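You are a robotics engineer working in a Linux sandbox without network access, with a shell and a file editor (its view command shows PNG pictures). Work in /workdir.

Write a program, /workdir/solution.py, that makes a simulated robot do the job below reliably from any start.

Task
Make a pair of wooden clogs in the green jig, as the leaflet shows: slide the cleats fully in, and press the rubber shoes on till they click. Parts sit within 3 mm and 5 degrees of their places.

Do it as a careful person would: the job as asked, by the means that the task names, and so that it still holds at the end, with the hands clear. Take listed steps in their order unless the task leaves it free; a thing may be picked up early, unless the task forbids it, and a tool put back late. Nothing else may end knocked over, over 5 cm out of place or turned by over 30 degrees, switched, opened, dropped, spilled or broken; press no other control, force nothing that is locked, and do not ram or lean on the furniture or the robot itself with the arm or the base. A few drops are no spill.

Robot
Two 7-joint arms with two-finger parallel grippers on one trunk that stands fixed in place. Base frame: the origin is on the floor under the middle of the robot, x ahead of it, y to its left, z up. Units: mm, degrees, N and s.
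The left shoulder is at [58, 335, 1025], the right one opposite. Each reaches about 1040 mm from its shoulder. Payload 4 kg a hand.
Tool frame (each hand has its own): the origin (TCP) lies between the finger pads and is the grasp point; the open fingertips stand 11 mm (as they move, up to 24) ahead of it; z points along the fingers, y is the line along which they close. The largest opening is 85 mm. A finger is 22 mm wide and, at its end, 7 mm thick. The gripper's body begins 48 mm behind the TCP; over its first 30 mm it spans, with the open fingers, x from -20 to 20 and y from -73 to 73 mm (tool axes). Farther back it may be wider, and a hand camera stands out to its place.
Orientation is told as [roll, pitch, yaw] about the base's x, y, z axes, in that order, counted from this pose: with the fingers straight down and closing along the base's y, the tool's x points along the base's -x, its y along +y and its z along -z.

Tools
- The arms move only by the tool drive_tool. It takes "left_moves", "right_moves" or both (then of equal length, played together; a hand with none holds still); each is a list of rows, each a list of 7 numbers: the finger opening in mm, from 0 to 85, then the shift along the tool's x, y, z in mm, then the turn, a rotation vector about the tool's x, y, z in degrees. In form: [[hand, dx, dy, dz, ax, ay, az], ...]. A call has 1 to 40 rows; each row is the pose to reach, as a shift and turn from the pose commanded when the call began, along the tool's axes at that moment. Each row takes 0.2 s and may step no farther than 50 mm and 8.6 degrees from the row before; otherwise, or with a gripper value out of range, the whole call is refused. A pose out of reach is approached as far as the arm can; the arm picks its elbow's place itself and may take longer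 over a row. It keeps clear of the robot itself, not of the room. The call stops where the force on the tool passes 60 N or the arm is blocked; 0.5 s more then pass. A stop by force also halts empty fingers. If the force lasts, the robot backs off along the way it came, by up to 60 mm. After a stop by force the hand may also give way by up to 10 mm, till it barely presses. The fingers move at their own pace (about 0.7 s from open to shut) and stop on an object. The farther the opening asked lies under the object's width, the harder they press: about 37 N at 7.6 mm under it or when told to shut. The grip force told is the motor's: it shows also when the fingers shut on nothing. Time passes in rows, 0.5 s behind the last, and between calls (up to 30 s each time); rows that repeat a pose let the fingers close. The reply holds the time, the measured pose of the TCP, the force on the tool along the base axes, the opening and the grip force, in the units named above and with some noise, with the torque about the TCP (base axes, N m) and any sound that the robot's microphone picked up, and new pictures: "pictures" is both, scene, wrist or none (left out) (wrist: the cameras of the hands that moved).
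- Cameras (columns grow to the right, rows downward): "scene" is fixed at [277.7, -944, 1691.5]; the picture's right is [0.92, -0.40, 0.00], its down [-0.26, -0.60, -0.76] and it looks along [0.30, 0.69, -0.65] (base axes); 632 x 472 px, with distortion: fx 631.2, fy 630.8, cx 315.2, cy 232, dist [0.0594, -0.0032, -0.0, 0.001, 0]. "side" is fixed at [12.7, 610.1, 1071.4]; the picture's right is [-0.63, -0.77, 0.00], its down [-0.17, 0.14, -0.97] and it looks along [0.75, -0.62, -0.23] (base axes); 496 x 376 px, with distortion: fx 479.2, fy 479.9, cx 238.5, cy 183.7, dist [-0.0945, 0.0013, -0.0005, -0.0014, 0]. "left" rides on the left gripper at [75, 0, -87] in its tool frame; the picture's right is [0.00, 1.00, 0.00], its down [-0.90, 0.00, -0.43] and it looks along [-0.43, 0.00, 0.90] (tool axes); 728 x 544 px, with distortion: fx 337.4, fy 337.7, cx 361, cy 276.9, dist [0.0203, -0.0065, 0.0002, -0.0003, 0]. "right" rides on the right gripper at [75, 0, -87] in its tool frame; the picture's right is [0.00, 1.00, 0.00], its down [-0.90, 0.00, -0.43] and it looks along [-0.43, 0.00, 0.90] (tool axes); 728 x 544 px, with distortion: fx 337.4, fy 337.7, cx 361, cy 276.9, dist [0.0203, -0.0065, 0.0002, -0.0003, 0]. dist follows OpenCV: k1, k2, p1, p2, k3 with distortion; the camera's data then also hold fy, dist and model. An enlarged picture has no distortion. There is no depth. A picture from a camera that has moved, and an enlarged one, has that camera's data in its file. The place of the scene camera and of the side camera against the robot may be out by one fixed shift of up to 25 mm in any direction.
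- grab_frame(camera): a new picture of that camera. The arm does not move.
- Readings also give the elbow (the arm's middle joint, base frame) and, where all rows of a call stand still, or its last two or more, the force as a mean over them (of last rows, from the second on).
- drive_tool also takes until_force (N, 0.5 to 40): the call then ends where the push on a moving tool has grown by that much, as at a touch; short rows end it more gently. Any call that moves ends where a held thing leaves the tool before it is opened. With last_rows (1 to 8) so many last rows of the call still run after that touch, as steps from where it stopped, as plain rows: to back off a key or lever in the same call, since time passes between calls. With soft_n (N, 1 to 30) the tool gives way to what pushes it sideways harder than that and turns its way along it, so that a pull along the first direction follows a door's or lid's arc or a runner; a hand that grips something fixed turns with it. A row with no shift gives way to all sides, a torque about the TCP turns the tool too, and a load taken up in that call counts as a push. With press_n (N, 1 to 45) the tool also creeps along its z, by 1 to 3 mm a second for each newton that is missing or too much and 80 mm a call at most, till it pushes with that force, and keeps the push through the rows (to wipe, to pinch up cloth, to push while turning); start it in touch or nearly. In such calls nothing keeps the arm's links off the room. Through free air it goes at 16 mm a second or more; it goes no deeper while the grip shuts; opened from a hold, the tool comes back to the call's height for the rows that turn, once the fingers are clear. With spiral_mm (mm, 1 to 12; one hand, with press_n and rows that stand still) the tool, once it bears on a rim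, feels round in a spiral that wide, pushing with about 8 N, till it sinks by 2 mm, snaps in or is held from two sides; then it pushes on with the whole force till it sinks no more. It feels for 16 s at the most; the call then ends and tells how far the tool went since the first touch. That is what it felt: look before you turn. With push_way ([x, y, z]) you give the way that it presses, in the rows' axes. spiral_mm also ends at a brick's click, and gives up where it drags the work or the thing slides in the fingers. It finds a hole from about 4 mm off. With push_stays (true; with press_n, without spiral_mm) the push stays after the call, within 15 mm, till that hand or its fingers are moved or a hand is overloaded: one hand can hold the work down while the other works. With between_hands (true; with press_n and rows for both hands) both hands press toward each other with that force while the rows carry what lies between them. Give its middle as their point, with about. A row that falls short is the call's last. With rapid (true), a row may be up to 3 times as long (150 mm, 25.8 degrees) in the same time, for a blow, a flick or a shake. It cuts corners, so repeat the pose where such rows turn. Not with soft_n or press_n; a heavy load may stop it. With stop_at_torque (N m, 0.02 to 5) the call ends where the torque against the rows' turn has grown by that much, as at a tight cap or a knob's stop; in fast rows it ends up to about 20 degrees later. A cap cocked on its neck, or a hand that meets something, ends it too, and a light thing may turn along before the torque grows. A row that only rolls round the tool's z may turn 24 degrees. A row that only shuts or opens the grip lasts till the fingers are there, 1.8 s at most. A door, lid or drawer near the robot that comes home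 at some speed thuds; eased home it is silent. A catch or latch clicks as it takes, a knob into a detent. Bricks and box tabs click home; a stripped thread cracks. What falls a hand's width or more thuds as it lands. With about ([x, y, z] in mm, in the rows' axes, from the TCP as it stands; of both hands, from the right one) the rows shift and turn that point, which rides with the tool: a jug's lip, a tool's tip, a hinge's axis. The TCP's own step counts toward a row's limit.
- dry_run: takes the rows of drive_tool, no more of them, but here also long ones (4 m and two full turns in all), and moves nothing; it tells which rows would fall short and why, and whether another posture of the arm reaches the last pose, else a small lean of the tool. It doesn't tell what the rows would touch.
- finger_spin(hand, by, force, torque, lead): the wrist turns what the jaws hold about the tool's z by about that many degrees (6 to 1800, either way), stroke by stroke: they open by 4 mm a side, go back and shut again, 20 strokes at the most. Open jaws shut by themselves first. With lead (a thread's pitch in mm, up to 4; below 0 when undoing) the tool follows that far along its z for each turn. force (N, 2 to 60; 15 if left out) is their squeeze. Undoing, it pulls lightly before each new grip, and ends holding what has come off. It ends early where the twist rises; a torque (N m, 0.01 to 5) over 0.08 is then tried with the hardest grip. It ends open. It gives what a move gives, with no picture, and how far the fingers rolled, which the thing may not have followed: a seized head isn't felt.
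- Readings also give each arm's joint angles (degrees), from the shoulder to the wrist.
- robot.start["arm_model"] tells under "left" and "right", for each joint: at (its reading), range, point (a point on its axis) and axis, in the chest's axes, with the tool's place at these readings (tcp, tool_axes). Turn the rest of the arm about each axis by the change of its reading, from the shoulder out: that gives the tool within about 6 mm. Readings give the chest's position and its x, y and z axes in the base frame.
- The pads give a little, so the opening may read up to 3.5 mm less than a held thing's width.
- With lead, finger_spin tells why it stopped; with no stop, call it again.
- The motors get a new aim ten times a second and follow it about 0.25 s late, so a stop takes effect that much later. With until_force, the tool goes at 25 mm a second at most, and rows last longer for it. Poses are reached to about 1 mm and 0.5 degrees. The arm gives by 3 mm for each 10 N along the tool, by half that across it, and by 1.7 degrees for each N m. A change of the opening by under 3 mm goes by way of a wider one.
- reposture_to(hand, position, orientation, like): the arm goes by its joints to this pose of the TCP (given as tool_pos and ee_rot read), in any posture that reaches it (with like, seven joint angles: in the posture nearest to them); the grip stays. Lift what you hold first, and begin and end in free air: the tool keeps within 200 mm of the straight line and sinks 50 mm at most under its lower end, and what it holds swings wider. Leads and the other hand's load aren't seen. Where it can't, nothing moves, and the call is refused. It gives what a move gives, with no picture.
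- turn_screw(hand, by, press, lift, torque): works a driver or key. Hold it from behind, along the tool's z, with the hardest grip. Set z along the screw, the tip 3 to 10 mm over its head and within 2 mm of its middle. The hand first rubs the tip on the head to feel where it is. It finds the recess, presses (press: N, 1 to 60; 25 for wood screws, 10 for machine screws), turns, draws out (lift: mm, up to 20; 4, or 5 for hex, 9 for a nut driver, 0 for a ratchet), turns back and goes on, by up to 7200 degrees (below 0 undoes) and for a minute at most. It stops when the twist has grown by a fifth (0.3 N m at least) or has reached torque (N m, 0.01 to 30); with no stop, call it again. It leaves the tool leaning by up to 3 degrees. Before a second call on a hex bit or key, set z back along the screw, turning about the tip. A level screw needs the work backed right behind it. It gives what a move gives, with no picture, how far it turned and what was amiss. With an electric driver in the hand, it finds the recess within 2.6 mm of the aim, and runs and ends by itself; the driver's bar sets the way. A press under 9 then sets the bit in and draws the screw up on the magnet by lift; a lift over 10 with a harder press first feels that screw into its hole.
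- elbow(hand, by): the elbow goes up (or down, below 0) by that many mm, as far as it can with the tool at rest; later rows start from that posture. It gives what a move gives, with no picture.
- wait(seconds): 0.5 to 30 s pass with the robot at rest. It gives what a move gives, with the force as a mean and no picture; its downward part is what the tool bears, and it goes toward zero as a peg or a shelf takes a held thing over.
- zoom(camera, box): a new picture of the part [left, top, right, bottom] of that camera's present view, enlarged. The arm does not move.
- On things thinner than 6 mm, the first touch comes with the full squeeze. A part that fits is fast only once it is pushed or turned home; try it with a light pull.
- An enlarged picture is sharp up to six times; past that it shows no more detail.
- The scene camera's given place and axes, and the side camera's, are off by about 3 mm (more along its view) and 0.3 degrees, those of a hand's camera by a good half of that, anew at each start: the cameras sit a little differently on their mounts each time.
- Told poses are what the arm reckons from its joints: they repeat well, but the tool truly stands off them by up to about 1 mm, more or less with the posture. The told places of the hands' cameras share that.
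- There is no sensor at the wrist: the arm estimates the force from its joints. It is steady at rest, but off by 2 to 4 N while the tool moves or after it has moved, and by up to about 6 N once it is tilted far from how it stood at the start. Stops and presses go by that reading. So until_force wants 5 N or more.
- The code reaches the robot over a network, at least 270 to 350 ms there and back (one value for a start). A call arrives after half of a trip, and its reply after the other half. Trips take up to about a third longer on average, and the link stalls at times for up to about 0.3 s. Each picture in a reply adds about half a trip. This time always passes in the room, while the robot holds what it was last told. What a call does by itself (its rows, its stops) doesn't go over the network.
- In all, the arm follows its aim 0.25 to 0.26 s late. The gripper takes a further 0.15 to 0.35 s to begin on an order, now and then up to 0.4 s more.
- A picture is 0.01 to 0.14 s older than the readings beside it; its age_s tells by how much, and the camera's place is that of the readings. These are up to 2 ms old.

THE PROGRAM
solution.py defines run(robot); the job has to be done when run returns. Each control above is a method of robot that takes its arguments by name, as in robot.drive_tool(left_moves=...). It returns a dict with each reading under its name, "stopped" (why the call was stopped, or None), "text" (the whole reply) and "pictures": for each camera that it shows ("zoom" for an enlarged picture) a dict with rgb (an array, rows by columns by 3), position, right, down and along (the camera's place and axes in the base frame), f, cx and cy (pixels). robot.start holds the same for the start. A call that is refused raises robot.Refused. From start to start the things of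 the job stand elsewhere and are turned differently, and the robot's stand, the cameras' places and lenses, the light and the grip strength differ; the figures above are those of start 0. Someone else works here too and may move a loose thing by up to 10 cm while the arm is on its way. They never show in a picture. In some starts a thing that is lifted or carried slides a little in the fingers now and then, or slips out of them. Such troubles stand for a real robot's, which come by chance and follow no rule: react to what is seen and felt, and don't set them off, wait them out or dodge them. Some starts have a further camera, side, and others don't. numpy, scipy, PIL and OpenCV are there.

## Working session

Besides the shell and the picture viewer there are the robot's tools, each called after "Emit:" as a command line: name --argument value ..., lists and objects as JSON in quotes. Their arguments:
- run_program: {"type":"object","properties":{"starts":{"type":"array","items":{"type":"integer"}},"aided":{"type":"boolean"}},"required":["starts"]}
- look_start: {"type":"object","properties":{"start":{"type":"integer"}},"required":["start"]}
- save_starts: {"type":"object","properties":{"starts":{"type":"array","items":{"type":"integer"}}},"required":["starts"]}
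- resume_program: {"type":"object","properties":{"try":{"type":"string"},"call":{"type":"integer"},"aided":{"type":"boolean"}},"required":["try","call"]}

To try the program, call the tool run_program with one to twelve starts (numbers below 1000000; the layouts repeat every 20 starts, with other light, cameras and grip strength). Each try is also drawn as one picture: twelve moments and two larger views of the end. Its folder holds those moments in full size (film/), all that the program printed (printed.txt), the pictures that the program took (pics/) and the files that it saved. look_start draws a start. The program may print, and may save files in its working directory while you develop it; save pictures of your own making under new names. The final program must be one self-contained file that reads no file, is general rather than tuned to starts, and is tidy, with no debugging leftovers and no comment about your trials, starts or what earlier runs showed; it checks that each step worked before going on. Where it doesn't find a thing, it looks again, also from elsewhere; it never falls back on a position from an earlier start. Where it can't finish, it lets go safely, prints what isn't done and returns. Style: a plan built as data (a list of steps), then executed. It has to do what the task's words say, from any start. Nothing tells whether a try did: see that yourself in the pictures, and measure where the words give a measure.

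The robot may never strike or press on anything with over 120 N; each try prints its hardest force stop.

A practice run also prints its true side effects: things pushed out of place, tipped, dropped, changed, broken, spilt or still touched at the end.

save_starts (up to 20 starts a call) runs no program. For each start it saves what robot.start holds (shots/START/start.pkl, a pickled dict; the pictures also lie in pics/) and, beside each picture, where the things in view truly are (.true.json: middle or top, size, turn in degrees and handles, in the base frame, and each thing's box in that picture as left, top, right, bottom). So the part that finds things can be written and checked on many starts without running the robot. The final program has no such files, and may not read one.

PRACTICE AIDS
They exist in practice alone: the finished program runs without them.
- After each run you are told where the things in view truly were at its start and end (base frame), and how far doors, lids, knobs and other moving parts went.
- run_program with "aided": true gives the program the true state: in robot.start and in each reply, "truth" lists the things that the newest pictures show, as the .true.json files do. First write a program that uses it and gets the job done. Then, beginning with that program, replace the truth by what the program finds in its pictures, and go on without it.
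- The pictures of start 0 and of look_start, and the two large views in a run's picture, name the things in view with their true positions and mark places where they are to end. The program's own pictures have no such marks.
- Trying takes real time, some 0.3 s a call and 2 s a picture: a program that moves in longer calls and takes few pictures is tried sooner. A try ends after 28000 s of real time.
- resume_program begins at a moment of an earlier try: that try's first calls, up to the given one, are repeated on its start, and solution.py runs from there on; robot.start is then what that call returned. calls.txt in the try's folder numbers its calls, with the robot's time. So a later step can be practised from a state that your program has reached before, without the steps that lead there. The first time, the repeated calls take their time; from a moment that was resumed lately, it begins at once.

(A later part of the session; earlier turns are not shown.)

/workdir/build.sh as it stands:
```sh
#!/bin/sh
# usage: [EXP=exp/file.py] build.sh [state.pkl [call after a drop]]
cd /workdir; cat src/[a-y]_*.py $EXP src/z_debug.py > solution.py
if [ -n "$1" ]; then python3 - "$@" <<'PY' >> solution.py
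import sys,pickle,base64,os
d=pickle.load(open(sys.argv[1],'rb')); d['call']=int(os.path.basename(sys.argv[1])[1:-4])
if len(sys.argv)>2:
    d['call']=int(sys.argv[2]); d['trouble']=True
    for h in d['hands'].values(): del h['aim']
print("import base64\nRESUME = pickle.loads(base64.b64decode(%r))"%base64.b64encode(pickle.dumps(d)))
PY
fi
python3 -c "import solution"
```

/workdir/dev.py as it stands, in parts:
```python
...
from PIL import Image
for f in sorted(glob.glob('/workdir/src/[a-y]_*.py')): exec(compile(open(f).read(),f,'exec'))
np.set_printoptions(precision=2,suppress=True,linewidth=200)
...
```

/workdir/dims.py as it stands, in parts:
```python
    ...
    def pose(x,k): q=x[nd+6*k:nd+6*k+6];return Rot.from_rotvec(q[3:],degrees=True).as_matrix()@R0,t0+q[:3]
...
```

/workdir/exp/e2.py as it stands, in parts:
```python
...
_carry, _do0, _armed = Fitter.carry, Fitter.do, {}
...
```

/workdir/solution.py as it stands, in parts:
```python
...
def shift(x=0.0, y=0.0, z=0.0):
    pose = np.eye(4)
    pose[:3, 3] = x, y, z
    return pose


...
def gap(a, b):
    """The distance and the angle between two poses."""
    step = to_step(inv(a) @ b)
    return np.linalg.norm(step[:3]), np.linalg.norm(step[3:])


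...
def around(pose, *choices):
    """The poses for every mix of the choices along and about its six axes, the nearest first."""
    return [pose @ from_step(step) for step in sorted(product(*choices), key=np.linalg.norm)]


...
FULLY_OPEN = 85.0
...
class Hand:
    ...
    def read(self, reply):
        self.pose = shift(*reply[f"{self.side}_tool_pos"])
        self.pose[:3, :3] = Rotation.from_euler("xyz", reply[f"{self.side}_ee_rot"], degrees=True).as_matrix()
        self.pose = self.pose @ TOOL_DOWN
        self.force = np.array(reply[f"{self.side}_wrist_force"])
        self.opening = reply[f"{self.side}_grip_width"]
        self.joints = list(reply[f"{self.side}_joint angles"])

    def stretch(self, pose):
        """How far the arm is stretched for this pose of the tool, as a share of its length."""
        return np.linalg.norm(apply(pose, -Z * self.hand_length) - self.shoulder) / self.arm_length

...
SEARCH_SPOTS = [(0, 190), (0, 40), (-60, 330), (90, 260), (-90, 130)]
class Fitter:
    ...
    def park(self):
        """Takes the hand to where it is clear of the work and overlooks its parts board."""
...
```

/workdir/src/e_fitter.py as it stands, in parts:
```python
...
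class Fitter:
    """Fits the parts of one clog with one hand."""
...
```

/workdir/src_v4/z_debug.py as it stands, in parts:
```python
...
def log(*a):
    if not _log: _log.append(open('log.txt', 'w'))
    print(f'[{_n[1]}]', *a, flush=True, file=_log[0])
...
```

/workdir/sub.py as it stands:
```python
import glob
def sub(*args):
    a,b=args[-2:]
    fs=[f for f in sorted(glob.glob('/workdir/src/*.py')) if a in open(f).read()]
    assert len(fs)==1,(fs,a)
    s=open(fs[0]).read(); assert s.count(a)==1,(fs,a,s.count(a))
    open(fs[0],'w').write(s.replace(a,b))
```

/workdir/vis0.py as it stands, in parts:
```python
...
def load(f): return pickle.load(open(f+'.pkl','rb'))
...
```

```bash
cd /workdir && sed "s/^MODES.*/MODES = dict(sole=[None], cleat=[None, 'side', 'toss'], shoe=['side', 'toss'])/" exp/e2.py > exp/e3.py && cat >> exp/e3.py <<'E'
_any, _do1 = any_holds, Fitter.do
def any_holds(shape, part, skew):
    if skew == 0 and _armed.pop('skew', None): return []
    log('SKEW', skew)
    return _any(shape, part, skew)
def _do_skew(self, step):
    _armed['skew'] = True
    _do1(self, step)
Fitter.do = _do_skew
E
EXP=exp/e3.py ./build.sh
```

```text
(no output)
```

Emit:
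run_program --starts '[124,125]' --aided true

```text
start 124: the program ran to its end; ended at 2023 s after 685 calls; force stops 0; side effects: none; picture: runs/034_start124/film.png
truly, at the start (base frame, mm): clog sole middle [703.0, 327.0, 757.0], turned -96.0 degrees; dovetailed cleat middle [598.0, 228.0, 765.0], turned -96.0 degrees; dovetailed cleat middle [661.0, 222.0, 765.0], turned -96.0 degrees; clog sole middle [676.0, -394.0, 757.0], turned -109.0 degrees; dovetailed cleat middle [621.0, -261.0, 765.0], turned -109.0 degrees; dovetailed cleat middle [681.0, -282.0, 765.0], turned -109.0 degrees; rubber shoe middle [724.0, 216.0, 755.0], turned -96.0 degrees; rubber shoe middle [787.0, 210.0, 755.0], turned -96.0 degrees; rubber shoe middle [741.0, -302.0, 755.0], turned -109.0 degrees; rubber shoe middle [800.0, -323.0, 755.0], turned -109.0 degrees; parts board middle [698.0, 269.0, 744.0], turned -96.0 degrees; clog jig middle [707.0, -20.0, 763.0], turned -90.0 degrees
truly, at the end (base frame, mm): clog sole middle [707.0, 27.0, 772.0], turned -90.0 degrees; dovetailed cleat middle [661.0, 27.0, 790.0], turned -90.0 degrees; dovetailed cleat middle [753.0, 27.0, 790.0], turned -90.0 degrees; clog sole middle [707.0, -67.0, 772.0], turned -90.0 degrees; dovetailed cleat middle [661.0, -67.0, 790.0], turned -90.0 degrees; dovetailed cleat middle [752.0, -67.0, 790.0], turned -90.0 degrees; rubber shoe middle [753.0, 27.0, 805.0], turned -90.0 degrees; rubber shoe middle [661.0, 27.0, 805.0], turned -90.0 degrees; rubber shoe middle [752.0, -67.0, 805.0], turned -90.0 degrees; rubber shoe middle [661.0, -67.0, 805.0], turned -90.0 degrees; parts board middle [698.0, 269.0, 744.0], turned -96.0 degrees; parts board middle [695.0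, -339.0, 744.0], turned -109.0 degrees; clog jig middle [707.0, -20.0, 763.0], turned -90.0 degrees
left near cleat: dropped on purpose
left far cleat: dropped on purpose
left far cleat: the fingers missed the cleat
right near cleat: dropped on purpose
right far cleat: dropped on purpose
right near shoe: dropped on purpose
right far shoe: dropped on purpose
left near shoe: dropped on purpose
left far shoe: dropped on purpose
Both clogs are finished.

start 125: the program ran to its end; ended at 197 s after 123 calls; force stops 0; side effects: none; picture: runs/034_start125/film.png
truly, at the start (base frame, mm): clog sole middle [671.0, 325.0, 757.0], turned -80.0 degrees; dovetailed cleat middle [596.0, 202.0, 765.0], turned -80.0 degrees; dovetailed cleat middle [658.0, 213.0, 765.0], turned -80.0 degrees; clog sole middle [716.0, -356.0, 757.0], turned -82.0 degrees; dovetailed cleat middle [607.0, -263.0, 765.0], turned -82.0 degrees; dovetailed cleat middle [669.0, -254.0, 765.0], turned -82.0 degrees; rubber shoe middle [720.0, 224.0, 755.0], turned -80.0 degrees; rubber shoe middle [782.0, 236.0, 755.0], turned -80.0 degrees; rubber shoe middle [731.0, -245.0, 755.0], turned -82.0 degrees; rubber shoe middle [794.0, -236.0, 755.0], turned -82.0 degrees; parts board middle [681.0, 268.0, 744.0], turned -80.0 degrees; parts board middle [708.0, -299.0, 744.0], turned -82.0 degrees; clog jig middle [707.0, -20.0, 763.0], turned -90.0 degrees
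truly, at the end (base frame, mm): clog sole middle [706.0, 27.0, 772.0], turned -90.0 degrees; dovetailed cleat middle [660.0, 27.0, 790.0], turned -90.0 degrees; dovetailed cleat middle [692.0, 332.0, 757.0], turned -107.0 degrees; clog sole middle [707.0, -67.0, 772.0], turned -90.0 degrees; dovetailed cleat middle [607.0, -263.0, 765.0], turned -82.0 degrees; dovetailed cleat middle [669.0, -254.0, 765.0], turned -82.0 degrees; rubber shoe middle [720.0, 224.0, 755.0], turned -80.0 degrees; rubber shoe middle [782.0, 236.0, 755.0], turned -80.0 degrees; rubber shoe middle [731.0, -245.0, 755.0], turned -82.0 degrees; rubber shoe middle [794.0, -236.0, 755.0], turned -82.0 degrees; parts board middle [681.0, 268.0, 744.0], turned -80.0 degrees; parts board middle [708.0, -299.0, 744.0], turned -82.0 degrees; clog jig middle [707.0, -20.0, 763.0], turned -90.0 degrees; clog leaflet middle [986.0, -11.0, 873.0], turned -91.0 degrees
left far cleat: dropped on purpose
left far cleat: the jig is not where it was
left far cleat: the left hand could not get where it was sent
left far cleat: the jig is not where it was
left far cleat: the left hand could not get where it was sent
left far cleat: the jig is not where it was
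left far cleat: the left hand could not get where it was sent
left far cleat: the jig is not where it was
left far cleat: the left hand could not get where it was sent
left far cleat: the jig is not where it was
left far cleat: the left hand could not get where it was sent
left far cleat: the jig is not where it was
Giving up: the jig is not where it was
Not done: left far cleat, right near cleat, right far cleat, right near shoe, right far shoe, left near shoe, left far shoe
```

```bash
cd /workdir; grep -E "SKEW|plan|take|TROUBLE|retrieve|set down|INJECT" runs/034_start124/log.txt | cut -c1-170 | head -90; echo; sed -n '/left far cleat/,$p' runs/034_start125/log.txt | grep -v lying | head -30 | cut -c1-200
```

```text
[21] take 56.0 55.6 [-0.29  0.19 -0.38  0.09  0.1   0.05] lean 15
[42] take 56.0 55.6 [ 0.22 -0.16 -0.08  0.08 -0.2   0.07] lean 15
[59] take 70.0 70.0 [ 0.25 -0.07 -0.07 -0.04  0.   -0.24] lean 15
[59] INJECT side 48 761.8915275832894
[62] TROUBLE dropped on purpose
[83] retrieve [596.36 226.88 748.17   0.     0.   174.34] 0 1 floor 746.0
[83] retrieve [ 685.56  287.89  755.78 -127.36   -0.62 -126.7 ] 90 0 floor 746.0
[83] SKEW 12
[84] plan pick z [ 0.2   0.   -0.98] y [-0.98 -0.01 -0.2 ] width 32.0 45.0 put z [-0. -0. -1.] top [-1.   0.1  0. ] [717.66 324.03 754.88]
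[87] take 33.6 32.0 [-0.5  -0.22 -0.63 -0.2  -0.21 -0.03] lean 12
[90] set down [ 3.8   0.48 -0.43 -0.07 -0.2   0.06] [1.1 0.7 0. ]
[114] retrieve [597.09 226.96 749.41   0.     0.   174.47] 0 1 floor 746.4
[114] retrieve [716.84 322.73 756.8   -4.76 -89.93  -4.78] 90 0 floor 746.4
[114] SKEW 0
[115] plan pick z [ 0.86 -0.09 -0.5 ] y [-0.11 -0.99 -0.  ] width 70.0 83.0 put z [-0.21  0.46 -0.87] top [0. 0. 1.] [651.98 330.51 746.88]
[118] take 70.0 70.0 [ 1.14  0.09  0.22  0.04  0.4  -0.1 ] lean 60
[121] set down [ 0.15  0.73  1.74 -0.09 -0.22 -0.12] [1.2 0.6 0.4]
[145] retrieve [596.43 226.75 747.94   0.     0.   174.33] 0 1 floor 745.8
[146] retrieve [651.8  330.52 748.22   0.     0.   114.17] 0 1 floor 745.8
[149] take 70.0 70.0 [-0.2   0.42 -0.43 -0.16 -0.    0.23] lean 15
[172] take 70.0 70.0 [ 0.61 -0.31  0.15 -0.02  0.2  -0.24] lean 18
[172] INJECT toss 44 789.2365909906208
[175] TROUBLE dropped on purpose
[194] retrieve [692.18 323.99 756.37 110.51 -29.89 109.89] 90 0 floor 745.8
[194] SKEW 12
[195] plan pick z [-0.05  0.33 -0.94] y [ 0.84 -0.49 -0.21] width 32.0 45.0 put z [-0.03 -0.26 -0.97] top [-1.   0.1  0. ] [717.66 324.03 754.88]
[198] take 0.0 32.0 [-0.49  0.06 -0.51  0.08 -0.05  0.01] lean 19
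[198] TROUBLE the fingers missed the cleat
[213] retrieve [641.22 266.14 756.46 111.38 -28.84 110.83] 90 0 floor 745.5
[213] SKEW 0
[214] plan pick z [ 0.12  0.23 -0.97] y [ 0.87 -0.48 -0.01] width 32.0 45.0 put z [-0.03 -0.26 -0.97] top [-1.   0.1  0. ] [717.66 324.03 754.88]
[217] take 31.8 32.0 [ 0.32  0.57 -0.17  0.04  0.1   0.16] lean 15
[220] set down [ 1.83  0.07 -0.3  -0.22  0.19 -0.02] [0.4 0.7 1.6]
[236] retrieve [716.96 322.29 756.25  -5.11 -89.74  -4.82] 90 0 floor 746.0
[236] SKEW 0
[237] plan pick z [ 0.86 -0.1  -0.5 ] y [-0.11 -0.99  0.  ] width 70.0 83.0 put z [-0.21  0.45 -0.87] top [0. 0. 1.] [651.98 330.51 746.88]
[240] take 70.0 70.0 [-0.02  0.22  0.08 -0.06 -0.2   0.25] lean 60
[243] set down [-0.41  0.12  2.56  0.09  0.05 -0.22] [0.2 2.1 1.2]
[260] retrieve [650.84 330.07 748.76   0.     0.   114.06] 0 1 floor 745.6
[263] take 70.0 70.0 [-0.37 -0.15 -0.37  0.04 -0.   -0.14] lean 18
[287] take 70.0 70.0 [ 0.24 -0.76 -0.54 -0.11 -0.3   0.05] lean 15
[287] INJECT toss 45 786.7481252481007
[290] TROUBLE dropped on purpose
[311] retrieve [ 621.12 -260.57  748.      0.      0.    160.95] 0 1 floor 747.7
[311] retrieve [ 677.17 -369.38  756.41  116.27  -22.7   114.58] 91 0 floor 747.7
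[311] SKEW 12
[312] plan pick z [ 0.01  0.54 -0.84] y [ 0.9  -0.36 -0.22] width 32.0 45.0 put z [ 0.09 -0.49 -0.87] top [-0.98 -0.19  0.  ] [ 691.19 -390.7   754.21]
[315] take 33.6 32.0 [ 0.73 -0.81 -0.13  0.18  0.24  0.  ] lean 32
[318] set down [ 2.4   0.66  0.66 -0.05  0.35 -0.15] [1.2 0.3 1. ]
[342] retrieve [ 620.7  -260.63  747.68    0.      0.    160.91] 0 1 floor 747.6
[342] retrieve [ 690.73 -389.36  757.21    7.95  -90.5     8.27] 91 0 floor 747.6
[342] SKEW 0
[343] plan pick z [ 0.85  0.15 -0.5 ] y [ 0.18 -0.98  0.  ] width 70.0 83.0 put z [-0.1   0.5  -0.86] top [0. 0. 1.] [ 675.49 -393.74  746.21]
[346] take 70.0 70.0 [-0.41 -0.22  0.34 -0.3  -0.    0.14] lean 60
[349] set down [-0.11 -0.22  3.02  0.   -0.04  0.05] [ 0.6 -2.2 -1.1]
[373] retrieve [ 620.78 -260.4   747.67    0.      0.    160.95] 0 1 floor 747.7
[374] retrieve [ 674.62 -392.34  748.17    0.      0.    101.02] 0 1 floor 747.7
[377] take 70.0 70.0 [ 0.09  0.08 -0.32 -0.14 -0.2  -0.24] lean 15
[400] take 70.0 70.0 [ 0.3  -0.26 -0.57 -0.09 -0.1  -0.05] lean 15
[400] INJECT side -43 763.0025523870162
[403] TROUBLE dropped on purpose
[416] retrieve [ 668.87 -388.59  756.28    3.58  -89.54    3.61] 90 0 floor 747.7
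[416] SKEW 12
[417] plan pick z [-0.21 -0.02 -0.98] y [ 0.97  0.08 -0.21] width 32.0 45.0 put z [ 0.  0. -1.] top [-0.95  0.33  0.  ] [ 690.61 -398.97  754.21]
[420] take 32.9 32.0 [-0.35  0.12 -0.54 -0.1   0.14  0.16] lean 12
[423] set down [ 4.8  -0.36 -0.36 -0.05  0.    0.04] [ 0.8 -0.3 -0.7]
[440] retrieve [ 691.64 -400.02  757.   -117.09   19.4   117.17] 90 0 floor 747.8
[440] SKEW 0
[441] plan pick z [ 0.82 -0.28 -0.5 ] y [-0.32 -0.95  0.  ] width 70.0 83.0 put z [ 0.09 -0.49 -0.87] top [0. 0. 1.] [ 675.49 -393.74  746.21]
[444] take 70.0 70.0 [ 0.67  0.11  0.04  0.02  0.1  -0.25] lean 60
[447] set down [ 0.08  0.52  2.34  0.09 -0.33  0.1 ] [0.6 1.4 3.3]
[465] retrieve [ 675.66 -394.05  748.29    0.      0.    101.  ] 0 1 floor 747.5
[468] take 70.0 70.0 [-0.17 -0.36 -0.68  0.1  -0.2   0.  ] lean 15
[499] take 75.6 76.0 [ 0.08  0.49 -0.36 -0.18  0.2  -0.09] lean 15
[499] INJECT toss -43 793.0049646273249
[502] TROUBLE dropped on purpose
[523] retrieve [ 799.95 -322.49  747.55    0.      0.    160.93] 0 1 floor 747.5
[524] retrieve [ 679.06 -394.89  748.45    0.      0.     -1.27] 0 1 floor 748.1
[527] take 75.6 76.0 [ 0.38  0.46  0.2  -0.01 -0.1   0.03] lean 15
[547] take 75.6 76.0 [ 0.15  0.1  -0.11 -0.04 -0.    0.15] lean 15
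[547] INJECT toss -40 801.4799679554101
[550] TROUBLE dropped on purpose
[583] retrieve [ 680.81 -394.69  747.9     0.      0.    176.33] 0 1 floor 747.9
[586] take 75.6 76.0 [-0.73 -1.07 -0.56 -0.01 -0.3   0.03] lean 15
[604] take 75.6 76.0 [ 0.7   0.19 -0.05 -0.07 -0.    0.26] lean 15
[604] INJECT toss -43 795.3671608617049
[607] TROUBLE dropped on purpose
[627] retrieve [784.8  208.61 747.94   0.     0.    -5.61] 0 1 floor 746.0
[628] retrieve [705.75 323.52 748.11   0.     0.   179.07] 0 1 floor 746.0
[631] take 75.6 76.0 [ 0.86 -0.09 -0.82 -0.12  0.2   0.08] lean 15

[71] ===== left far cleat
[72] detect cleat [(660.5, 213.0, 747.7, 10.1, 0.75, 115, True), (661.9, 203.7, 747.5, 9.5, 0.66, 115, False), (657.8, 227.9, 747.5, 9.5, 0.58, 115, False), (664.8, 31.0, 748.6, 1.4, 0.65, 108, False)
[74] detect cleat [(660.1, 212.8, 748.6, 10.0, 0.98, 104, True), (655.4, 237.4, 747.6, 8.3, 0.58, 104, False)]
[76] detect cleat [(659.4, 212.6, 748.7, 10.2, 0.91, 246, True), (661.3, 201.6, 748.1, 10.2, 0.59, 246, False)]
[78] take 70.0 70.0 [ 0.18  0.74 -0.23  0.    0.1  -0.  ] lean 18
[78] INJECT toss 46 784.7230453486927
[79] NOTE ['left hand out of reach, approached as far as the arm can: row 10 (row 10: joint 4, 6 at its end (1 is at the shoulder); short by 11.0 mm and 4.0 degrees)']
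[81] NOTE ['left hand out of reach, approached as far as the arm can: row 2 (row 2: joint 4, 6 at its end (1 is at the shoulder); short by 23.0 mm and 0.0 degrees)']
[81] TROUBLE dropped on purpose
[82] NOTE ['left hand out of reach, approached as far as the arm can: row 1 (row 1: joint 4, 6 at its end (1 is at the shoulder); short by 20.0 mm and 0.0 degrees)']
[84] NOTE ['left hand out of reach, approached as far as the arm can: row 1 (row 1: joint 4, 6 at its end (1 is at the shoulder); short by 20.0 mm and 0.0 degrees)']
[86] NOTE ['left hand out of reach, approached as far as the arm can: row 1 (row 1: joint 4, 6 at its end (1 is at the shoulder); short by 20.0 mm and 0.0 degrees)']
[87]   jig [707.73 -20.85 739.02   0.    -0.01  -0.08] 0.89 27
[87] TROUBLE the jig is not where it was
[88] NOTE ['left hand out of reach, approached as far as the arm can: row 1 (row 1: joint 4, 6 at its end (1 is at the shoulder); short by 28.0 mm and 0.0 degrees)']
[88] TROUBLE the left hand could not get where it was sent
[89] NOTE ['left hand out of reach, approached as far as the arm can: row 1 (row 1: joint 4, 6 at its end (1 is at the shoulder); short by 20.0 mm and 0.0 degrees)']
[91] NOTE ['left hand out of reach, approached as far as the arm can: row 1 (row 1: joint 4, 6 at its end (1 is at the shoulder); short by 20.0 mm and 0.0 degrees)']
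[93] NOTE ['left hand out of reach, approached as far as the arm can: row 1 (row 1: joint 4, 6 at its end (1 is at the shoulder); short by 20.0 mm and 0.0 degrees)']
[94]   jig [707.52 -20.81 739.19   0.    -0.02  -0.16] 0.84 27
[94] TROUBLE the jig is not where it was
[95] NOTE ['left hand out of reach, approached as far as the arm can: row 1 (row 1: joint 4, 6 at its end (1 is at the shoulder); short by 28.0 mm and 0.0 degrees)']
[95] TROUBLE the left hand could not get where it was sent
[96] NOTE ['left hand out of reach, approached as far as the arm can: row 1 (row 1: joint 4, 6 at its end (1 is at the shoulder); short by 20.0 mm and 0.0 degrees)']
[98] NOTE ['left hand out of reach, approached as far as the arm can: row 1 (row 1: joint 4, 6 at its end (1 is at the shoulder); short by 20.0 mm and 0.0 degrees)']
[100] NOTE ['left hand out of reach, approached as far as the arm can: row 1 (row 1: joint 4, 6 at its end (1 is at the shoulder); short by 20.0 mm and 0.0 degrees)']
[101]   jig [707.49 -20.78 739.19   0.    -0.02  -0.15] 0.88 27
[101] TROUBLE the jig is not where it was
[102] NOTE ['left hand out of reach, approached as far as the arm can: row 1 (row 1: joint 4, 6 at its end (1 is at the shoulder); short by 28.0 mm and 0.0 degrees)']
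[102] TROUBLE the left hand could not get where it was sent
```

```bash
cd /workdir && awk '$1>=77 && $1<=90' runs/034_start125/trace.txt | cut -c1-420; head -14 runs/034_start125/trace.txt | tail -3 | cut -c1-220; python3 - <<'E'
import pickle
d=pickle.load(open('runs/034_start125/s014.pkl','rb')) if 0 else pickle.load(open(sorted(__import__('glob').glob('runs/034_start125/s*.pkl'))[1],'rb'))
print(d['start']['arm_model']['left']['range'], d['fitters']['left']['posture'])
E
```

```text
77 156.1 left 13 [656.7, 211.6, 782.9] [-0.1, 18.1, -169.8] F [-1.7, -1.2, 1.4] M [0.13, -0.16, 0.06] 82.8 0.0 [51.8, 69.5, 74.3, 92.2, -78.0, 58.3, 28.0] []
78 158.2 left 1 [656.8, 211.4, 783.3] [0.0, 18.1, -169.8] F [-1.5, -1.0, 1.0] M [0.06, -0.14, 0.04] 70.0 38.5 [51.8, 69.4, 74.3, 92.2, -78.0, 58.3, 28.1] []
79 161.5 left 13 [687.6, 304.2, 818.8] [-0.5, -19.3, -178.0] F [-1.6, -1.7, 1.8] M [0.26, -0.34, -0.01] 70.0 39.3 [3.2, 82.0, 62.8, 2.0, -63.2, 116.4, -3.5] ['left hand out of reach, approached as far as the arm can: row 10 (row 10: joint 4, 6 at its end (1 is at the shoulder); short by 11.0 mm and 4.0 degrees)']
80 162.9 left 1 [687.7, 302.9, 819.0] [-0.6, -19.2, -178.0] F [-2.1, -1.1, 1.6] M [0.08, -0.38, -0.02] 75.6 0.0 [3.5, 81.9, 62.8, 2.6, -63.1, 116.2, -3.2] []
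81 164.8 left 3 [685.9, 303.1, 841.2] [-0.5, -19.0, -178.0] F [-0.2, 0.1, 1.0] M [0.05, -0.02, -0.06] 75.6 0.1 [3.1, 80.2, 62.4, 1.7, -62.9, 118.0, -3.8] ['left hand out of reach, approached as far as the arm can: row 2 (row 2: joint 4, 6 at its end (1 is at the shoulder); short by 23.0 mm and 0.0 degrees)']
82 166.2 left 13 [685.7, 303.0, 844.4] [-0.5, -18.9, -178.0] F [0.1, 0.3, 0.5] M [0.0, 0.12, 0.0] 85.2 0.2 [3.1, 80.0, 62.4, 1.6, -62.9, 118.2, -3.8] ['left hand out of reach, approached as far as the arm can: row 1 (row 1: joint 4, 6 at its end (1 is at the shoulder); short by 20.0 mm and 0.0 degrees)']
84 167.6 left 13 [685.7, 303.0, 844.3] [-0.5, -19.0, -178.0] F [0.4, 0.1, 0.7] M [0.04, 0.19, 0.02] 85.2 0.0 [3.1, 80.0, 62.4, 1.7, -62.9, 118.2, -3.8] ['left hand out of reach, approached as far as the arm can: row 1 (row 1: joint 4, 6 at its end (1 is at the shoulder); short by 20.0 mm and 0.0 degrees)']
86 169.1 left 9 [685.7, 303.0, 844.3] [-0.5, -19.0, -178.0] F [0.5, 0.1, 1.0] M [0.04, 0.19, 0.0] 85.2 0.1 [3.1, 80.0, 62.4, 1.7, -62.9, 118.2, -3.8] ['left hand out of reach, approached as far as the arm can: row 1 (row 1: joint 4, 6 at its end (1 is at the shoulder); short by 20.0 mm and 0.0 degrees)']
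88 170.5 left 15 [685.7, 303.0, 844.3] [-0.5, -19.0, -178.0] F [0.5, 0.0, 1.1] M [0.05, 0.2, -0.01] 85.2 0.1 [3.1, 80.0, 62.4, 1.7, -62.9, 118.2, -3.8] ['left hand out of reach, approached as far as the arm can: row 1 (row 1: joint 4, 6 at its end (1 is at the shoulder); short by 28.0 mm and 0.0 degrees)']
89 171.5 left 13 [685.7, 303.0, 844.3] [-0.5, -19.0, -178.0] F [0.4, 0.1, 1.1] M [0.02, 0.21, 0.0] 85.2 0.1 [3.1, 80.0, 62.4, 1.7, -62.9, 118.2, -3.8] ['left hand out of reach, approached as far as the arm can: row 1 (row 1: joint 4, 6 at its end (1 is at the shoulder); short by 20.0 mm and 0.0 degrees)']
18 38.4 right 5 [713.4, -358.0, 817.6] [0.2, 15.1, -171.8] F [-0.6, -0.9, 0.6] M [0.08, -0.14, 0.09] 69.2 0.1 [12.3, 51.9, 31.3, 77.1, -39.4, 46.4, 38.8] []
20 43.0 right 13 [712.7, -357.0, 772.5] [0.2, 15.1, -171.8] F [-3.0, -0.5, 0.4] M [0.0, -0.48, 0.01] 69.2 0.1 [11.1, 55.4, 28.4, 78.6, -41.3, 41.1, 40.9] []
21 44.8 right 1 [713.0, -357.1, 773.2] [0.2, 15.1, -171.8] F [-2.9, 0.1, 0.1] M [-0.19, -0.52, -0.07] 56.0 37.9 [11.1, 55.3, 28.4, 78.6, -41.3, 41.2, 40.9] []
[[-175.0, 175.0], [-126.0, 126.0], [-175.0, 175.0], [2.0, 145.0], [-175.0, 175.0], [-117.0, 117.0], [-175.0, 175.0]] [61.7, 46.5, 95.5, 103.6, -64.4, 66.5, 46.4]
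```

```bash
cd /workdir && python3 - <<'E'
from sub import sub
sub('''        # After unusual moves the wrist may have turned over, which leaves its joints little room.
        self.posture = self.posture or hand.joints
        if abs(np.subtract(hand.joints, self.posture))[4:].max() > 60:
''','''        # After unusual moves the arm may be stretched out or its wrist turned over, with joints at their ends.
        self.posture = self.posture or hand.joints
        if max(gap(hand.pose, goal)) > 20 or abs(np.subtract(hand.joints, self.posture))[4:].max() > 60:
''')
sub('''        self.hand.grip = FULLY_OPEN
        for ahead, outward in SEARCH_SPOTS:''','''        self.hand.grip = FULLY_OPEN
        self.park()
        for ahead, outward in SEARCH_SPOTS:''')
E
cat > final.py <<'E'
"""Builds the tidy solution.py from src/, without the debugging lines."""
import ast, glob, re, builtins
text = ''.join(open(f).read() for f in sorted(glob.glob('/workdir/src/[a-y]_*.py')))
lines = text.split('\n')
drop = {i for i, l in enumerate(lines) if l.rstrip().endswith('# debug')}
for node in ast.walk(ast.parse(text)):
    if isinstance(node, ast.Expr) and isinstance(node.value, ast.Call) and getattr(node.value.func, 'id', '') in ('log', 'show'):
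        drop |= set(range(node.lineno - 1, node.end_lineno))
out = '\n'.join(l.rstrip() for i, l in enumerate(lines) if i not in drop)
out = re.sub(r'\n{4,}', '\n\n\n', out).strip() + '\n'
tree = ast.parse(out)
open('/workdir/solution.py', 'w').write(out)
names = [n.id for n in ast.walk(tree) if isinstance(n, ast.Name) and isinstance(n.ctx, ast.Load)] + [n.attr for n in ast.walk(tree) if isinstance(n, ast.Attribute) and isinstance(n.ctx, ast.Load)]
defined = {n.name for n in ast.walk(tree) if isinstance(n, (ast.FunctionDef, ast.ClassDef))} | {n.id for n in ast.walk(tree) if isinstance(n, ast.Name) and isinstance(n.ctx, ast.Store)} | {n.attr for n in ast.walk(tree) if isinstance(n, ast.Attribute) and isinstance(n.ctx, ast.Store)} | {(a.asname or a.name) for n in ast.walk(tree) if isinstance(n, (ast.Import, ast.ImportFrom)) for a in n.names}
print('unused:', sorted(d for d in defined if d not in names))
import symtable
top = symtable.symtable(out, 's', 'exec'); known = {s.get_name() for s in top.get_symbols() if s.is_assigned() or s.is_imported() or s.is_namespace()} | set(dir(builtins))
def walk(t):
    for s in t.get_symbols():
        if s.is_global() and s.get_name() not in known: print('UNDEFINED', t.get_name(), s.get_name())
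    for c in t.get_children(): walk(c)
walk(top)
print('lines', out.count('\n'), 'long:', [(i + 1, len(l)) for i, l in enumerate(out.split('\n')) if len(l) > 120])
print('leftovers:', re.findall(r'.*(?:debug|\blog\(|\bshow\(|shown = \[|pickle|open\().*', out.replace('np.log(', '')))
E
python3 final.py
```

```text
unused: ['_', '__init__', 'run']
lines 1327 long: [(615, 122), (984, 124)]
leftovers: []
```

```bash
cd /workdir && python3 - <<'E'
from sub import sub
sub('''        return pose[2, 2] < -0.4 and pose[1, 1] < 0.2 and max(self.stretch(pose), self.stretch(shift(z=70) @ pose)) < 0.94
''','''        stretch = max(self.stretch(pose), self.stretch(shift(z=70) @ pose))
        return pose[2, 2] < -0.4 and pose[1, 1] < 0.2 and stretch < 0.94
''')
sub('''            slides = around(hand.pose @ hand.load @ shape.middle, (0, -4, 4, -8, 8), [0], (0, -3, 4, -8), [0], pitches, [0])
''','''            middle = hand.pose @ hand.load @ shape.middle
            slides = around(middle, (0, -4, 4, -8, 8), [0], (0, -3, 4, -8), [0], pitches, [0])
''')
E
python3 final.py; cp solution.py final_v1.py
```

```text
unused: ['_', '__init__', 'run']
lines 1329 long: []
leftovers: []
```

Emit:
run_program --starts '[3000,3001,3002,3003,3004,3005,3006,3007,3008,3009]'

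```text
start 3000: the program ran to its end; ended at 444 s after 226 calls; force stops 0; side effects: none; picture: runs/035_start3000/film.png
truly, at the start (base frame, mm): clog sole middle [737.0, 325.0, 757.0], turned -87.0 degrees; dovetailed cleat middle [648.0, 212.0, 765.0], turned -87.0 degrees; dovetailed cleat middle [711.0, 215.0, 765.0], turned -87.0 degrees; clog sole middle [710.0, -370.0, 757.0], turned -83.0 degrees; dovetailed cleat middle [603.0, -274.0, 765.0], turned -83.0 degrees; dovetailed cleat middle [665.0, -266.0, 765.0], turned -83.0 degrees; rubber shoe middle [774.0, 219.0, 755.0], turned -87.0 degrees; rubber shoe middle [837.0, 222.0, 755.0], turned -87.0 degrees; rubber shoe middle [728.0, -259.0, 755.0], turned -83.0 degrees; rubber shoe middle [790.0, -252.0, 755.0], turned -83.0 degrees; parts board middle [703.0, -312.0, 744.0], turned -83.0 degrees; clog jig middle [707.0, -20.0, 763.0], turned -90.0 degrees; parts board middle [740.0, 267.0, 744.0], turned -87.0 degrees
truly, at the end (base frame, mm): clog sole middle [706.0, 27.0, 772.0], turned -90.0 degrees; dovetailed cleat middle [752.0, 27.0, 790.0], turned -90.0 degrees; dovetailed cleat middle [661.0, 27.0, 790.0], turned -90.0 degrees; clog sole middle [707.0, -67.0, 772.0], turned -90.0 degrees; dovetailed cleat middle [661.0, -67.0, 790.0], turned -90.0 degrees; dovetailed cleat middle [753.0, -67.0, 790.0], turned -90.0 degrees; rubber shoe middle [752.0, 27.0, 805.0], turned -89.0 degrees; rubber shoe middle [661.0, 27.0, 805.0], turned -90.0 degrees; rubber shoe middle [661.0, -67.0, 805.0], turned -90.0 degrees; rubber shoe middle [753.0, -67.0, 805.0], turned -90.0 degrees; parts board middle [703.0, -312.0, 744.0], turned -83.0 degrees; parts board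 middle [740.0, 267.0, 744.0], turned -87.0 degrees; clog jig middle [707.0, -20.0, 763.0], turned -90.0 degrees
Both clogs are finished.

start 3001: the program ran to its end; ended at 460 s after 235 calls; force stops 0; side effects: none; picture: runs/035_start3001/film.png
truly, at the start (base frame, mm): clog sole middle [669.0, 331.0, 757.0], turned -82.0 degrees; dovetailed cleat middle [589.0, 211.0, 765.0], turned -82.0 degrees; dovetailed cleat middle [652.0, 219.0, 765.0], turned -82.0 degrees; clog sole middle [718.0, -389.0, 757.0], turned -71.0 degrees; dovetailed cleat middle [592.0, -319.0, 765.0], turned -71.0 degrees; dovetailed cleat middle [652.0, -298.0, 765.0], turned -71.0 degrees; rubber shoe middle [714.0, 228.0, 755.0], turned -82.0 degrees; rubber shoe middle [777.0, 236.0, 755.0], turned -82.0 degrees; rubber shoe middle [711.0, -277.0, 755.0], turned -71.0 degrees; rubber shoe middle [771.0, -256.0, 755.0], turned -71.0 degrees; parts board middle [699.0, -335.0, 744.0], turned -71.0 degrees; clog jig middle [707.0, -20.0, 763.0], turned -90.0 degrees
truly, at the end (base frame, mm): clog sole middle [708.0, 27.0, 772.0], turned -90.0 degrees; dovetailed cleat middle [662.0, 27.0, 790.0], turned -90.0 degrees; dovetailed cleat middle [754.0, 27.0, 790.0], turned -90.0 degrees; clog sole middle [707.0, -67.0, 772.0], turned -90.0 degrees; dovetailed cleat middle [662.0, -67.0, 790.0], turned -90.0 degrees; dovetailed cleat middle [754.0, -67.0, 790.0], turned -90.0 degrees; rubber shoe middle [662.0, 27.0, 805.0], turned -90.0 degrees; rubber shoe middle [754.0, 27.0, 805.0], turned -90.0 degrees; rubber shoe middle [754.0, -67.0, 805.0], turned -90.0 degrees; rubber shoe middle [662.0, -67.0, 805.0], turned -90.0 degrees; parts board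 middle [677.0, 273.0, 744.0], turned -82.0 degrees; parts board middle [699.0, -334.0, 744.0], turned -71.0 degrees; clog jig middle [707.0, -20.0, 763.0], turned -90.0 degrees
left far cleat: the cleat does not enter its groove
Both clogs are finished.

start 3002: the program ran to its end; ended at 427 s after 215 calls; force stops 0; side effects: none; picture: runs/035_start3002/film.png
truly, at the start (base frame, mm): clog sole middle [749.0, 331.0, 757.0], turned -89.0 degrees; dovetailed cleat middle [655.0, 222.0, 765.0], turned -89.0 degrees; dovetailed cleat middle [718.0, 222.0, 765.0], turned -89.0 degrees; clog sole middle [696.0, -352.0, 757.0], turned -88.0 degrees; dovetailed cleat middle [596.0, -248.0, 765.0], turned -88.0 degrees; dovetailed cleat middle [659.0, -245.0, 765.0], turned -88.0 degrees; rubber shoe middle [781.0, 223.0, 755.0], turned -89.0 degrees; rubber shoe middle [844.0, 223.0, 755.0], turned -89.0 degrees; rubber shoe middle [722.0, -243.0, 755.0], turned -88.0 degrees; rubber shoe middle [785.0, -240.0, 755.0], turned -88.0 degrees; parts board middle [749.0, 273.0, 744.0], turned -89.0 degrees; clog jig middle [707.0, -20.0, 763.0], turned -90.0 degrees
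truly, at the end (base frame, mm): clog sole middle [707.0, 27.0, 772.0], turned -90.0 degrees; dovetailed cleat middle [753.0, 27.0, 790.0], turned -90.0 degrees; dovetailed cleat middle [661.0, 27.0, 790.0], turned -90.0 degrees; clog sole middle [707.0, -67.0, 772.0], turned -90.0 degrees; dovetailed cleat middle [661.0, -67.0, 790.0], turned -90.0 degrees; dovetailed cleat middle [754.0, -67.0, 790.0], turned -90.0 degrees; rubber shoe middle [661.0, 27.0, 805.0], turned -90.0 degrees; rubber shoe middle [753.0, 27.0, 805.0], turned -90.0 degrees; rubber shoe middle [754.0, -67.0, 805.0], turned -90.0 degrees; rubber shoe middle [661.0, -67.0, 805.0], turned -90.0 degrees; parts board middle [694.0, -294.0, 744.0], turned -88.0 degrees; parts board middle [749.0, 273.0, 744.0], turned -89.0 degrees; clog jig middle [707.0, -20.0, 763.0], turned -90.0 degrees
Both clogs are finished.

start 3003: the program ran to its end; ended at 488 s after 230 calls; force stops 0; side effects: none; picture: runs/035_start3003/film.png
truly, at the start (base frame, mm): clog sole middle [738.0, 300.0, 757.0], turned -92.0 degrees; dovetailed cleat middle [639.0, 196.0, 765.0], turned -92.0 degrees; dovetailed cleat middle [702.0, 194.0, 765.0], turned -92.0 degrees; clog sole middle [721.0, -355.0, 757.0], turned -98.0 degrees; dovetailed cleat middle [642.0, -235.0, 765.0], turned -98.0 degrees; dovetailed cleat middle [705.0, -244.0, 765.0], turned -98.0 degrees; rubber shoe middle [765.0, 191.0, 755.0], turned -92.0 degrees; rubber shoe middle [828.0, 189.0, 755.0], turned -92.0 degrees; rubber shoe middle [767.0, -252.0, 755.0], turned -98.0 degrees; rubber shoe middle [830.0, -261.0, 755.0], turned -98.0 degrees; parts board middle [736.0, 242.0, 744.0], turned -92.0 degrees
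truly, at the end (base frame, mm): clog sole middle [708.0, 27.0, 772.0], turned -90.0 degrees; dovetailed cleat middle [662.0, 27.0, 790.0], turned -90.0 degrees; dovetailed cleat middle [754.0, 27.0, 790.0], turned -90.0 degrees; clog sole middle [707.0, -67.0, 772.0], turned -90.0 degrees; dovetailed cleat middle [753.0, -67.0, 790.0], turned -90.0 degrees; dovetailed cleat middle [661.0, -67.0, 790.0], turned -90.0 degrees; rubber shoe middle [754.0, 27.0, 805.0], turned -90.0 degrees; rubber shoe middle [662.0, 27.0, 805.0], turned -90.0 degrees; rubber shoe middle [661.0, -67.0, 805.0], turned -90.0 degrees; rubber shoe middle [753.0, -67.0, 805.0], turned -90.0 degrees; parts board middle [730.0, -298.0, 744.0], turned -98.0 degrees; parts board middle [736.0, 242.0, 744.0], turned -92.0 degrees; clog jig middle [707.0, -20.0, 763.0], turned -90.0 degrees
right sole: the fingers met something on their way to the sole
Both clogs are finished.

start 3004: the program ran to its end; ended at 512 s after 238 calls; force stops 0; side effects: none; picture: runs/035_start3004/film.png
truly, at the start (base frame, mm): clog sole middle [703.0, 326.0, 757.0], turned -96.0 degrees; dovetailed cleat middle [598.0, 228.0, 765.0], turned -96.0 degrees; dovetailed cleat middle [661.0, 222.0, 765.0], turned -96.0 degrees; clog sole middle [676.0, -395.0, 757.0], turned -109.0 degrees; dovetailed cleat middle [621.0, -261.0, 765.0], turned -109.0 degrees; dovetailed cleat middle [681.0, -282.0, 765.0], turned -109.0 degrees; rubber shoe middle [724.0, 216.0, 755.0], turned -96.0 degrees; rubber shoe middle [787.0, 210.0, 755.0], turned -96.0 degrees; rubber shoe middle [740.0, -303.0, 755.0], turned -109.0 degrees; rubber shoe middle [800.0, -323.0, 755.0], turned -109.0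 degrees; parts board middle [695.0, -340.0, 744.0], turned -109.0 degrees; parts board middle [698.0, 269.0, 744.0], turned -96.0 degrees; clog jig middle [707.0, -20.0, 763.0], turned -90.0 degrees
truly, at the end (base frame, mm): clog sole middle [708.0, 27.0, 772.0], turned -90.0 degrees; dovetailed cleat middle [662.0, 27.0, 790.0], turned -90.0 degrees; dovetailed cleat middle [753.0, 27.0, 790.0], turned -90.0 degrees; clog sole middle [707.0, -68.0, 772.0], turned -90.0 degrees; dovetailed cleat middle [661.0, -67.0, 790.0], turned -91.0 degrees; dovetailed cleat middle [753.0, -67.0, 790.0], turned -91.0 degrees; rubber shoe middle [662.0, 27.0, 805.0], turned -90.0 degrees; rubber shoe middle [753.0, 27.0, 805.0], turned -90.0 degrees; rubber shoe middle [753.0, -67.0, 805.0], turned -91.0 degrees; rubber shoe middle [661.0, -67.0, 805.0], turned -91.0 degrees; parts board middle [698.0, 269.0, 744.0], turned -96.0 degrees; parts board middle [700.0, -332.0, 744.0], turned -109.0 degrees; clog jig middle [707.0, -20.0, 763.0], turned -90.0 degrees
right far shoe: the fingers missed the shoe
Both clogs are finished.

start 3005: the program ran to its end; ended at 420 s after 214 calls; force stops 0; side effects: none; picture: runs/035_start3005/film.png
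truly, at the start (base frame, mm): clog sole middle [671.0, 325.0, 757.0], turned -80.0 degrees; dovetailed cleat middle [597.0, 202.0, 765.0], turned -80.0 degrees; dovetailed cleat middle [659.0, 213.0, 765.0], turned -80.0 degrees; clog sole middle [716.0, -357.0, 757.0], turned -82.0 degrees; dovetailed cleat middle [607.0, -263.0, 765.0], turned -82.0 degrees; dovetailed cleat middle [669.0, -254.0, 765.0], turned -82.0 degrees; rubber shoe middle [721.0, 224.0, 755.0], turned -80.0 degrees; rubber shoe middle [783.0, 235.0, 755.0], turned -80.0 degrees; rubber shoe middle [731.0, -245.0, 755.0], turned -82.0 degrees; rubber shoe middle [794.0, -236.0, 755.0], turned -82.0 degrees; parts board middle [708.0, -299.0, 744.0], turned -82.0 degrees; clog jig middle [707.0, -20.0, 763.0], turned -90.0 degrees; parts board middle [681.0, 268.0, 744.0], turned -80.0 degrees
truly, at the end (base frame, mm): clog sole middle [707.0, 27.0, 772.0], turned -90.0 degrees; dovetailed cleat middle [753.0, 27.0, 790.0], turned -90.0 degrees; dovetailed cleat middle [661.0, 27.0, 790.0], turned -90.0 degrees; clog sole middle [708.0, -67.0, 772.0], turned -90.0 degrees; dovetailed cleat middle [754.0, -67.0, 790.0], turned -90.0 degrees; dovetailed cleat middle [662.0, -67.0, 790.0], turned -90.0 degrees; rubber shoe middle [661.0, 27.0, 805.0], turned -90.0 degrees; rubber shoe middle [753.0, 27.0, 805.0], turned -90.0 degrees; rubber shoe middle [662.0, -67.0, 805.0], turned -90.0 degrees; rubber shoe middle [754.0, -67.0, 805.0], turned -90.0 degrees; parts board middle [681.0, 268.0, 744.0], turned -80.0 degrees; parts board middle [708.0, -299.0, 744.0], turned -82.0 degrees; clog jig middle [707.0, -20.0, 763.0], turned -90.0 degrees
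Both clogs are finished.

start 3006: the program ran to its end; ended at 439 s after 215 calls; force stops 0; side effects: none; picture: runs/035_start3006/film.png
truly, at the start (base frame, mm): clog sole middle [739.0, 322.0, 757.0], turned -104.0 degrees; dovetailed cleat middle [621.0, 239.0, 765.0], turned -104.0 degrees; dovetailed cleat middle [682.0, 224.0, 765.0], turned -104.0 degrees; clog sole middle [693.0, -384.0, 757.0], turned -102.0 degrees; dovetailed cleat middle [623.0, -258.0, 765.0], turned -102.0 degrees; dovetailed cleat middle [685.0, -272.0, 765.0], turned -102.0 degrees; rubber shoe middle [744.0, 209.0, 755.0], turned -104.0 degrees; rubber shoe middle [805.0, 195.0, 755.0], turned -104.0 degrees; rubber shoe middle [746.0, -285.0, 755.0], turned -102.0 degrees; rubber shoe middle [808.0, -299.0, 755.0], turned -102.0 degrees; parts board middle [725.0, 265.0, 744.0], turned -104.0 degrees; clog jig middle [707.0, -20.0, 763.0], turned -90.0 degrees
truly, at the end (base frame, mm): clog sole middle [707.0, 27.0, 772.0], turned -90.0 degrees; dovetailed cleat middle [753.0, 27.0, 790.0], turned -89.0 degrees; dovetailed cleat middle [661.0, 27.0, 790.0], turned -90.0 degrees; clog sole middle [707.0, -67.0, 772.0], turned -90.0 degrees; dovetailed cleat middle [661.0, -67.0, 790.0], turned -90.0 degrees; dovetailed cleat middle [754.0, -67.0, 790.0], turned -90.0 degrees; rubber shoe middle [661.0, 27.0, 805.0], turned -90.0 degrees; rubber shoe middle [753.0, 27.0, 805.0], turned -89.0 degrees; rubber shoe middle [661.0, -67.0, 805.0], turned -90.0 degrees; rubber shoe middle [754.0, -67.0, 805.0], turned -90.0 degrees; parts board middle [705.0, -328.0, 744.0], turned -102.0 degrees; parts board middle [725.0, 265.0, 744.0], turned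 -104.0 degrees; clog jig middle [707.0, -20.0, 763.0], turned -90.0 degrees
Both clogs are finished.

start 3007: the program ran to its end; ended at 437 s after 219 calls; force stops 0; side effects: none; picture: runs/035_start3007/film.png
truly, at the start (base frame, mm): clog sole middle [673.0, 314.0, 757.0], turned -85.0 degrees; dovetailed cleat middle [588.0, 198.0, 765.0], turned -85.0 degrees; dovetailed cleat middle [651.0, 203.0, 765.0], turned -85.0 degrees; clog sole middle [659.0, -373.0, 757.0], turned -93.0 degrees; dovetailed cleat middle [569.0, -260.0, 765.0], turned -93.0 degrees; dovetailed cleat middle [632.0, -263.0, 765.0], turned -93.0 degrees; rubber shoe middle [713.0, 209.0, 755.0], turned -85.0 degrees; rubber shoe middle [776.0, 215.0, 755.0], turned -85.0 degrees; rubber shoe middle [695.0, -267.0, 755.0], turned -93.0 degrees; rubber shoe middle [758.0, -270.0, 755.0], turned -93.0 degrees; parts board middle [678.0, 256.0, 744.0], turned -85.0 degrees; clog jig middle [707.0, -20.0, 763.0], turned -90.0 degrees; parts board middle [662.0, -315.0, 744.0], turned -93.0 degrees
truly, at the end (base frame, mm): clog sole middle [708.0, 27.0, 772.0], turned -90.0 degrees; dovetailed cleat middle [754.0, 27.0, 790.0], turned -90.0 degrees; dovetailed cleat middle [662.0, 27.0, 790.0], turned -90.0 degrees; clog sole middle [707.0, -67.0, 772.0], turned -90.0 degrees; dovetailed cleat middle [661.0, -67.0, 790.0], turned -90.0 degrees; dovetailed cleat middle [753.0, -67.0, 790.0], turned -90.0 degrees; rubber shoe middle [754.0, 27.0, 805.0], turned -90.0 degrees; rubber shoe middle [662.0, 27.0, 805.0], turned -90.0 degrees; rubber shoe middle [753.0, -67.0, 805.0], turned -90.0 degrees; rubber shoe middle [661.0, -67.0, 805.0], turned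 -90.0 degrees; parts board middle [662.0, -315.0, 744.0], turned -93.0 degrees; parts board middle [678.0, 256.0, 744.0], turned -85.0 degrees; clog jig middle [707.0, -20.0, 763.0], turned -90.0 degrees
Both clogs are finished.

start 3008: the program ran to its end; ended at 425 s after 215 calls; force stops 0; side effects: none; picture: runs/035_start3008/film.png
truly, at the start (base frame, mm): clog sole middle [710.0, 326.0, 757.0], turned -89.0 degrees; dovetailed cleat middle [617.0, 217.0, 765.0], turned -89.0 degrees; dovetailed cleat middle [680.0, 218.0, 765.0], turned -89.0 degrees; clog sole middle [688.0, -380.0, 757.0], turned -100.0 degrees; dovetailed cleat middle [613.0, -258.0, 765.0], turned -100.0 degrees; dovetailed cleat middle [675.0, -268.0, 765.0], turned -100.0 degrees; rubber shoe middle [743.0, 219.0, 755.0], turned -89.0 degrees; rubber shoe middle [806.0, 220.0, 755.0], turned -89.0 degrees; rubber shoe middle [737.0, -279.0, 755.0], turned -100.0 degrees; rubber shoe middle [799.0, -290.0, 755.0], turned -100.0 degrees; parts board middle [711.0, 268.0, 744.0], turned -89.0 degrees; clog jig middle [707.0, -20.0, 763.0], turned -90.0 degrees; parts board middle [698.0, -323.0, 744.0], turned -100.0 degrees
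truly, at the end (base frame, mm): clog sole middle [707.0, 27.0, 772.0], turned -90.0 degrees; dovetailed cleat middle [752.0, 27.0, 790.0], turned -90.0 degrees; dovetailed cleat middle [661.0, 27.0, 790.0], turned -90.0 degrees; clog sole middle [707.0, -67.0, 772.0], turned -90.0 degrees; dovetailed cleat middle [753.0, -67.0, 790.0], turned -90.0 degrees; dovetailed cleat middle [661.0, -67.0, 790.0], turned -90.0 degrees; rubber shoe middle [661.0, 27.0, 805.0], turned -90.0 degrees; rubber shoe middle [752.0, 27.0, 805.0], turned -90.0 degrees; rubber shoe middle [753.0, -67.0, 805.0], turned -90.0 degrees; rubber shoe middle [661.0, -67.0, 805.0], turned -90.0 degrees; parts board middle [698.0, -323.0, 744.0], turned -100.0 degrees; parts board middle [711.0, 268.0, 744.0], turned -89.0 degrees; clog jig middle [707.0, -20.0, 763.0], turned -90.0 degrees
Both clogs are finished.

start 3009: the program ran to its end; ended at 425 s after 218 calls; force stops 0; side effects: none; picture: runs/035_start3009/film.png
truly, at the start (base frame, mm): clog sole middle [669.0, 302.0, 757.0], turned -85.0 degrees; dovetailed cleat middle [585.0, 186.0, 765.0], turned -85.0 degrees; dovetailed cleat middle [648.0, 192.0, 765.0], turned -85.0 degrees; clog sole middle [714.0, -343.0, 757.0], turned -97.0 degrees; dovetailed cleat middle [632.0, -225.0, 765.0], turned -97.0 degrees; dovetailed cleat middle [695.0, -232.0, 765.0], turned -97.0 degrees; rubber shoe middle [710.0, 197.0, 755.0], turned -85.0 degrees; rubber shoe middle [773.0, 203.0, 755.0], turned -85.0 degrees; rubber shoe middle [757.0, -239.0, 755.0], turned -97.0 degrees; rubber shoe middle [820.0, -247.0, 755.0], turned -97.0 degrees; parts board middle [675.0, 244.0, 744.0], turned -85.0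 degrees; clog jig middle [707.0, -20.0, 763.0], turned -90.0 degrees
truly, at the end (base frame, mm): clog sole middle [707.0, 27.0, 772.0], turned -90.0 degrees; dovetailed cleat middle [661.0, 27.0, 790.0], turned -90.0 degrees; dovetailed cleat middle [753.0, 27.0, 790.0], turned -90.0 degrees; clog sole middle [707.0, -67.0, 772.0], turned -90.0 degrees; dovetailed cleat middle [662.0, -67.0, 790.0], turned -90.0 degrees; dovetailed cleat middle [753.0, -67.0, 790.0], turned -90.0 degrees; rubber shoe middle [753.0, 27.0, 805.0], turned -89.0 degrees; rubber shoe middle [661.0, 27.0, 805.0], turned -90.0 degrees; rubber shoe middle [753.0, -67.0, 805.0], turned -90.0 degrees; rubber shoe middle [662.0, -67.0, 805.0], turned -90.0 degrees; parts board middle [675.0, 244.0, 744.0], turned -85.0 degrees; parts board middle [721.0, -286.0, 744.0], turned -97.0 degrees; clog jig middle [707.0, -20.0, 763.0], turned -90.0 degrees
Both clogs are finished.
```

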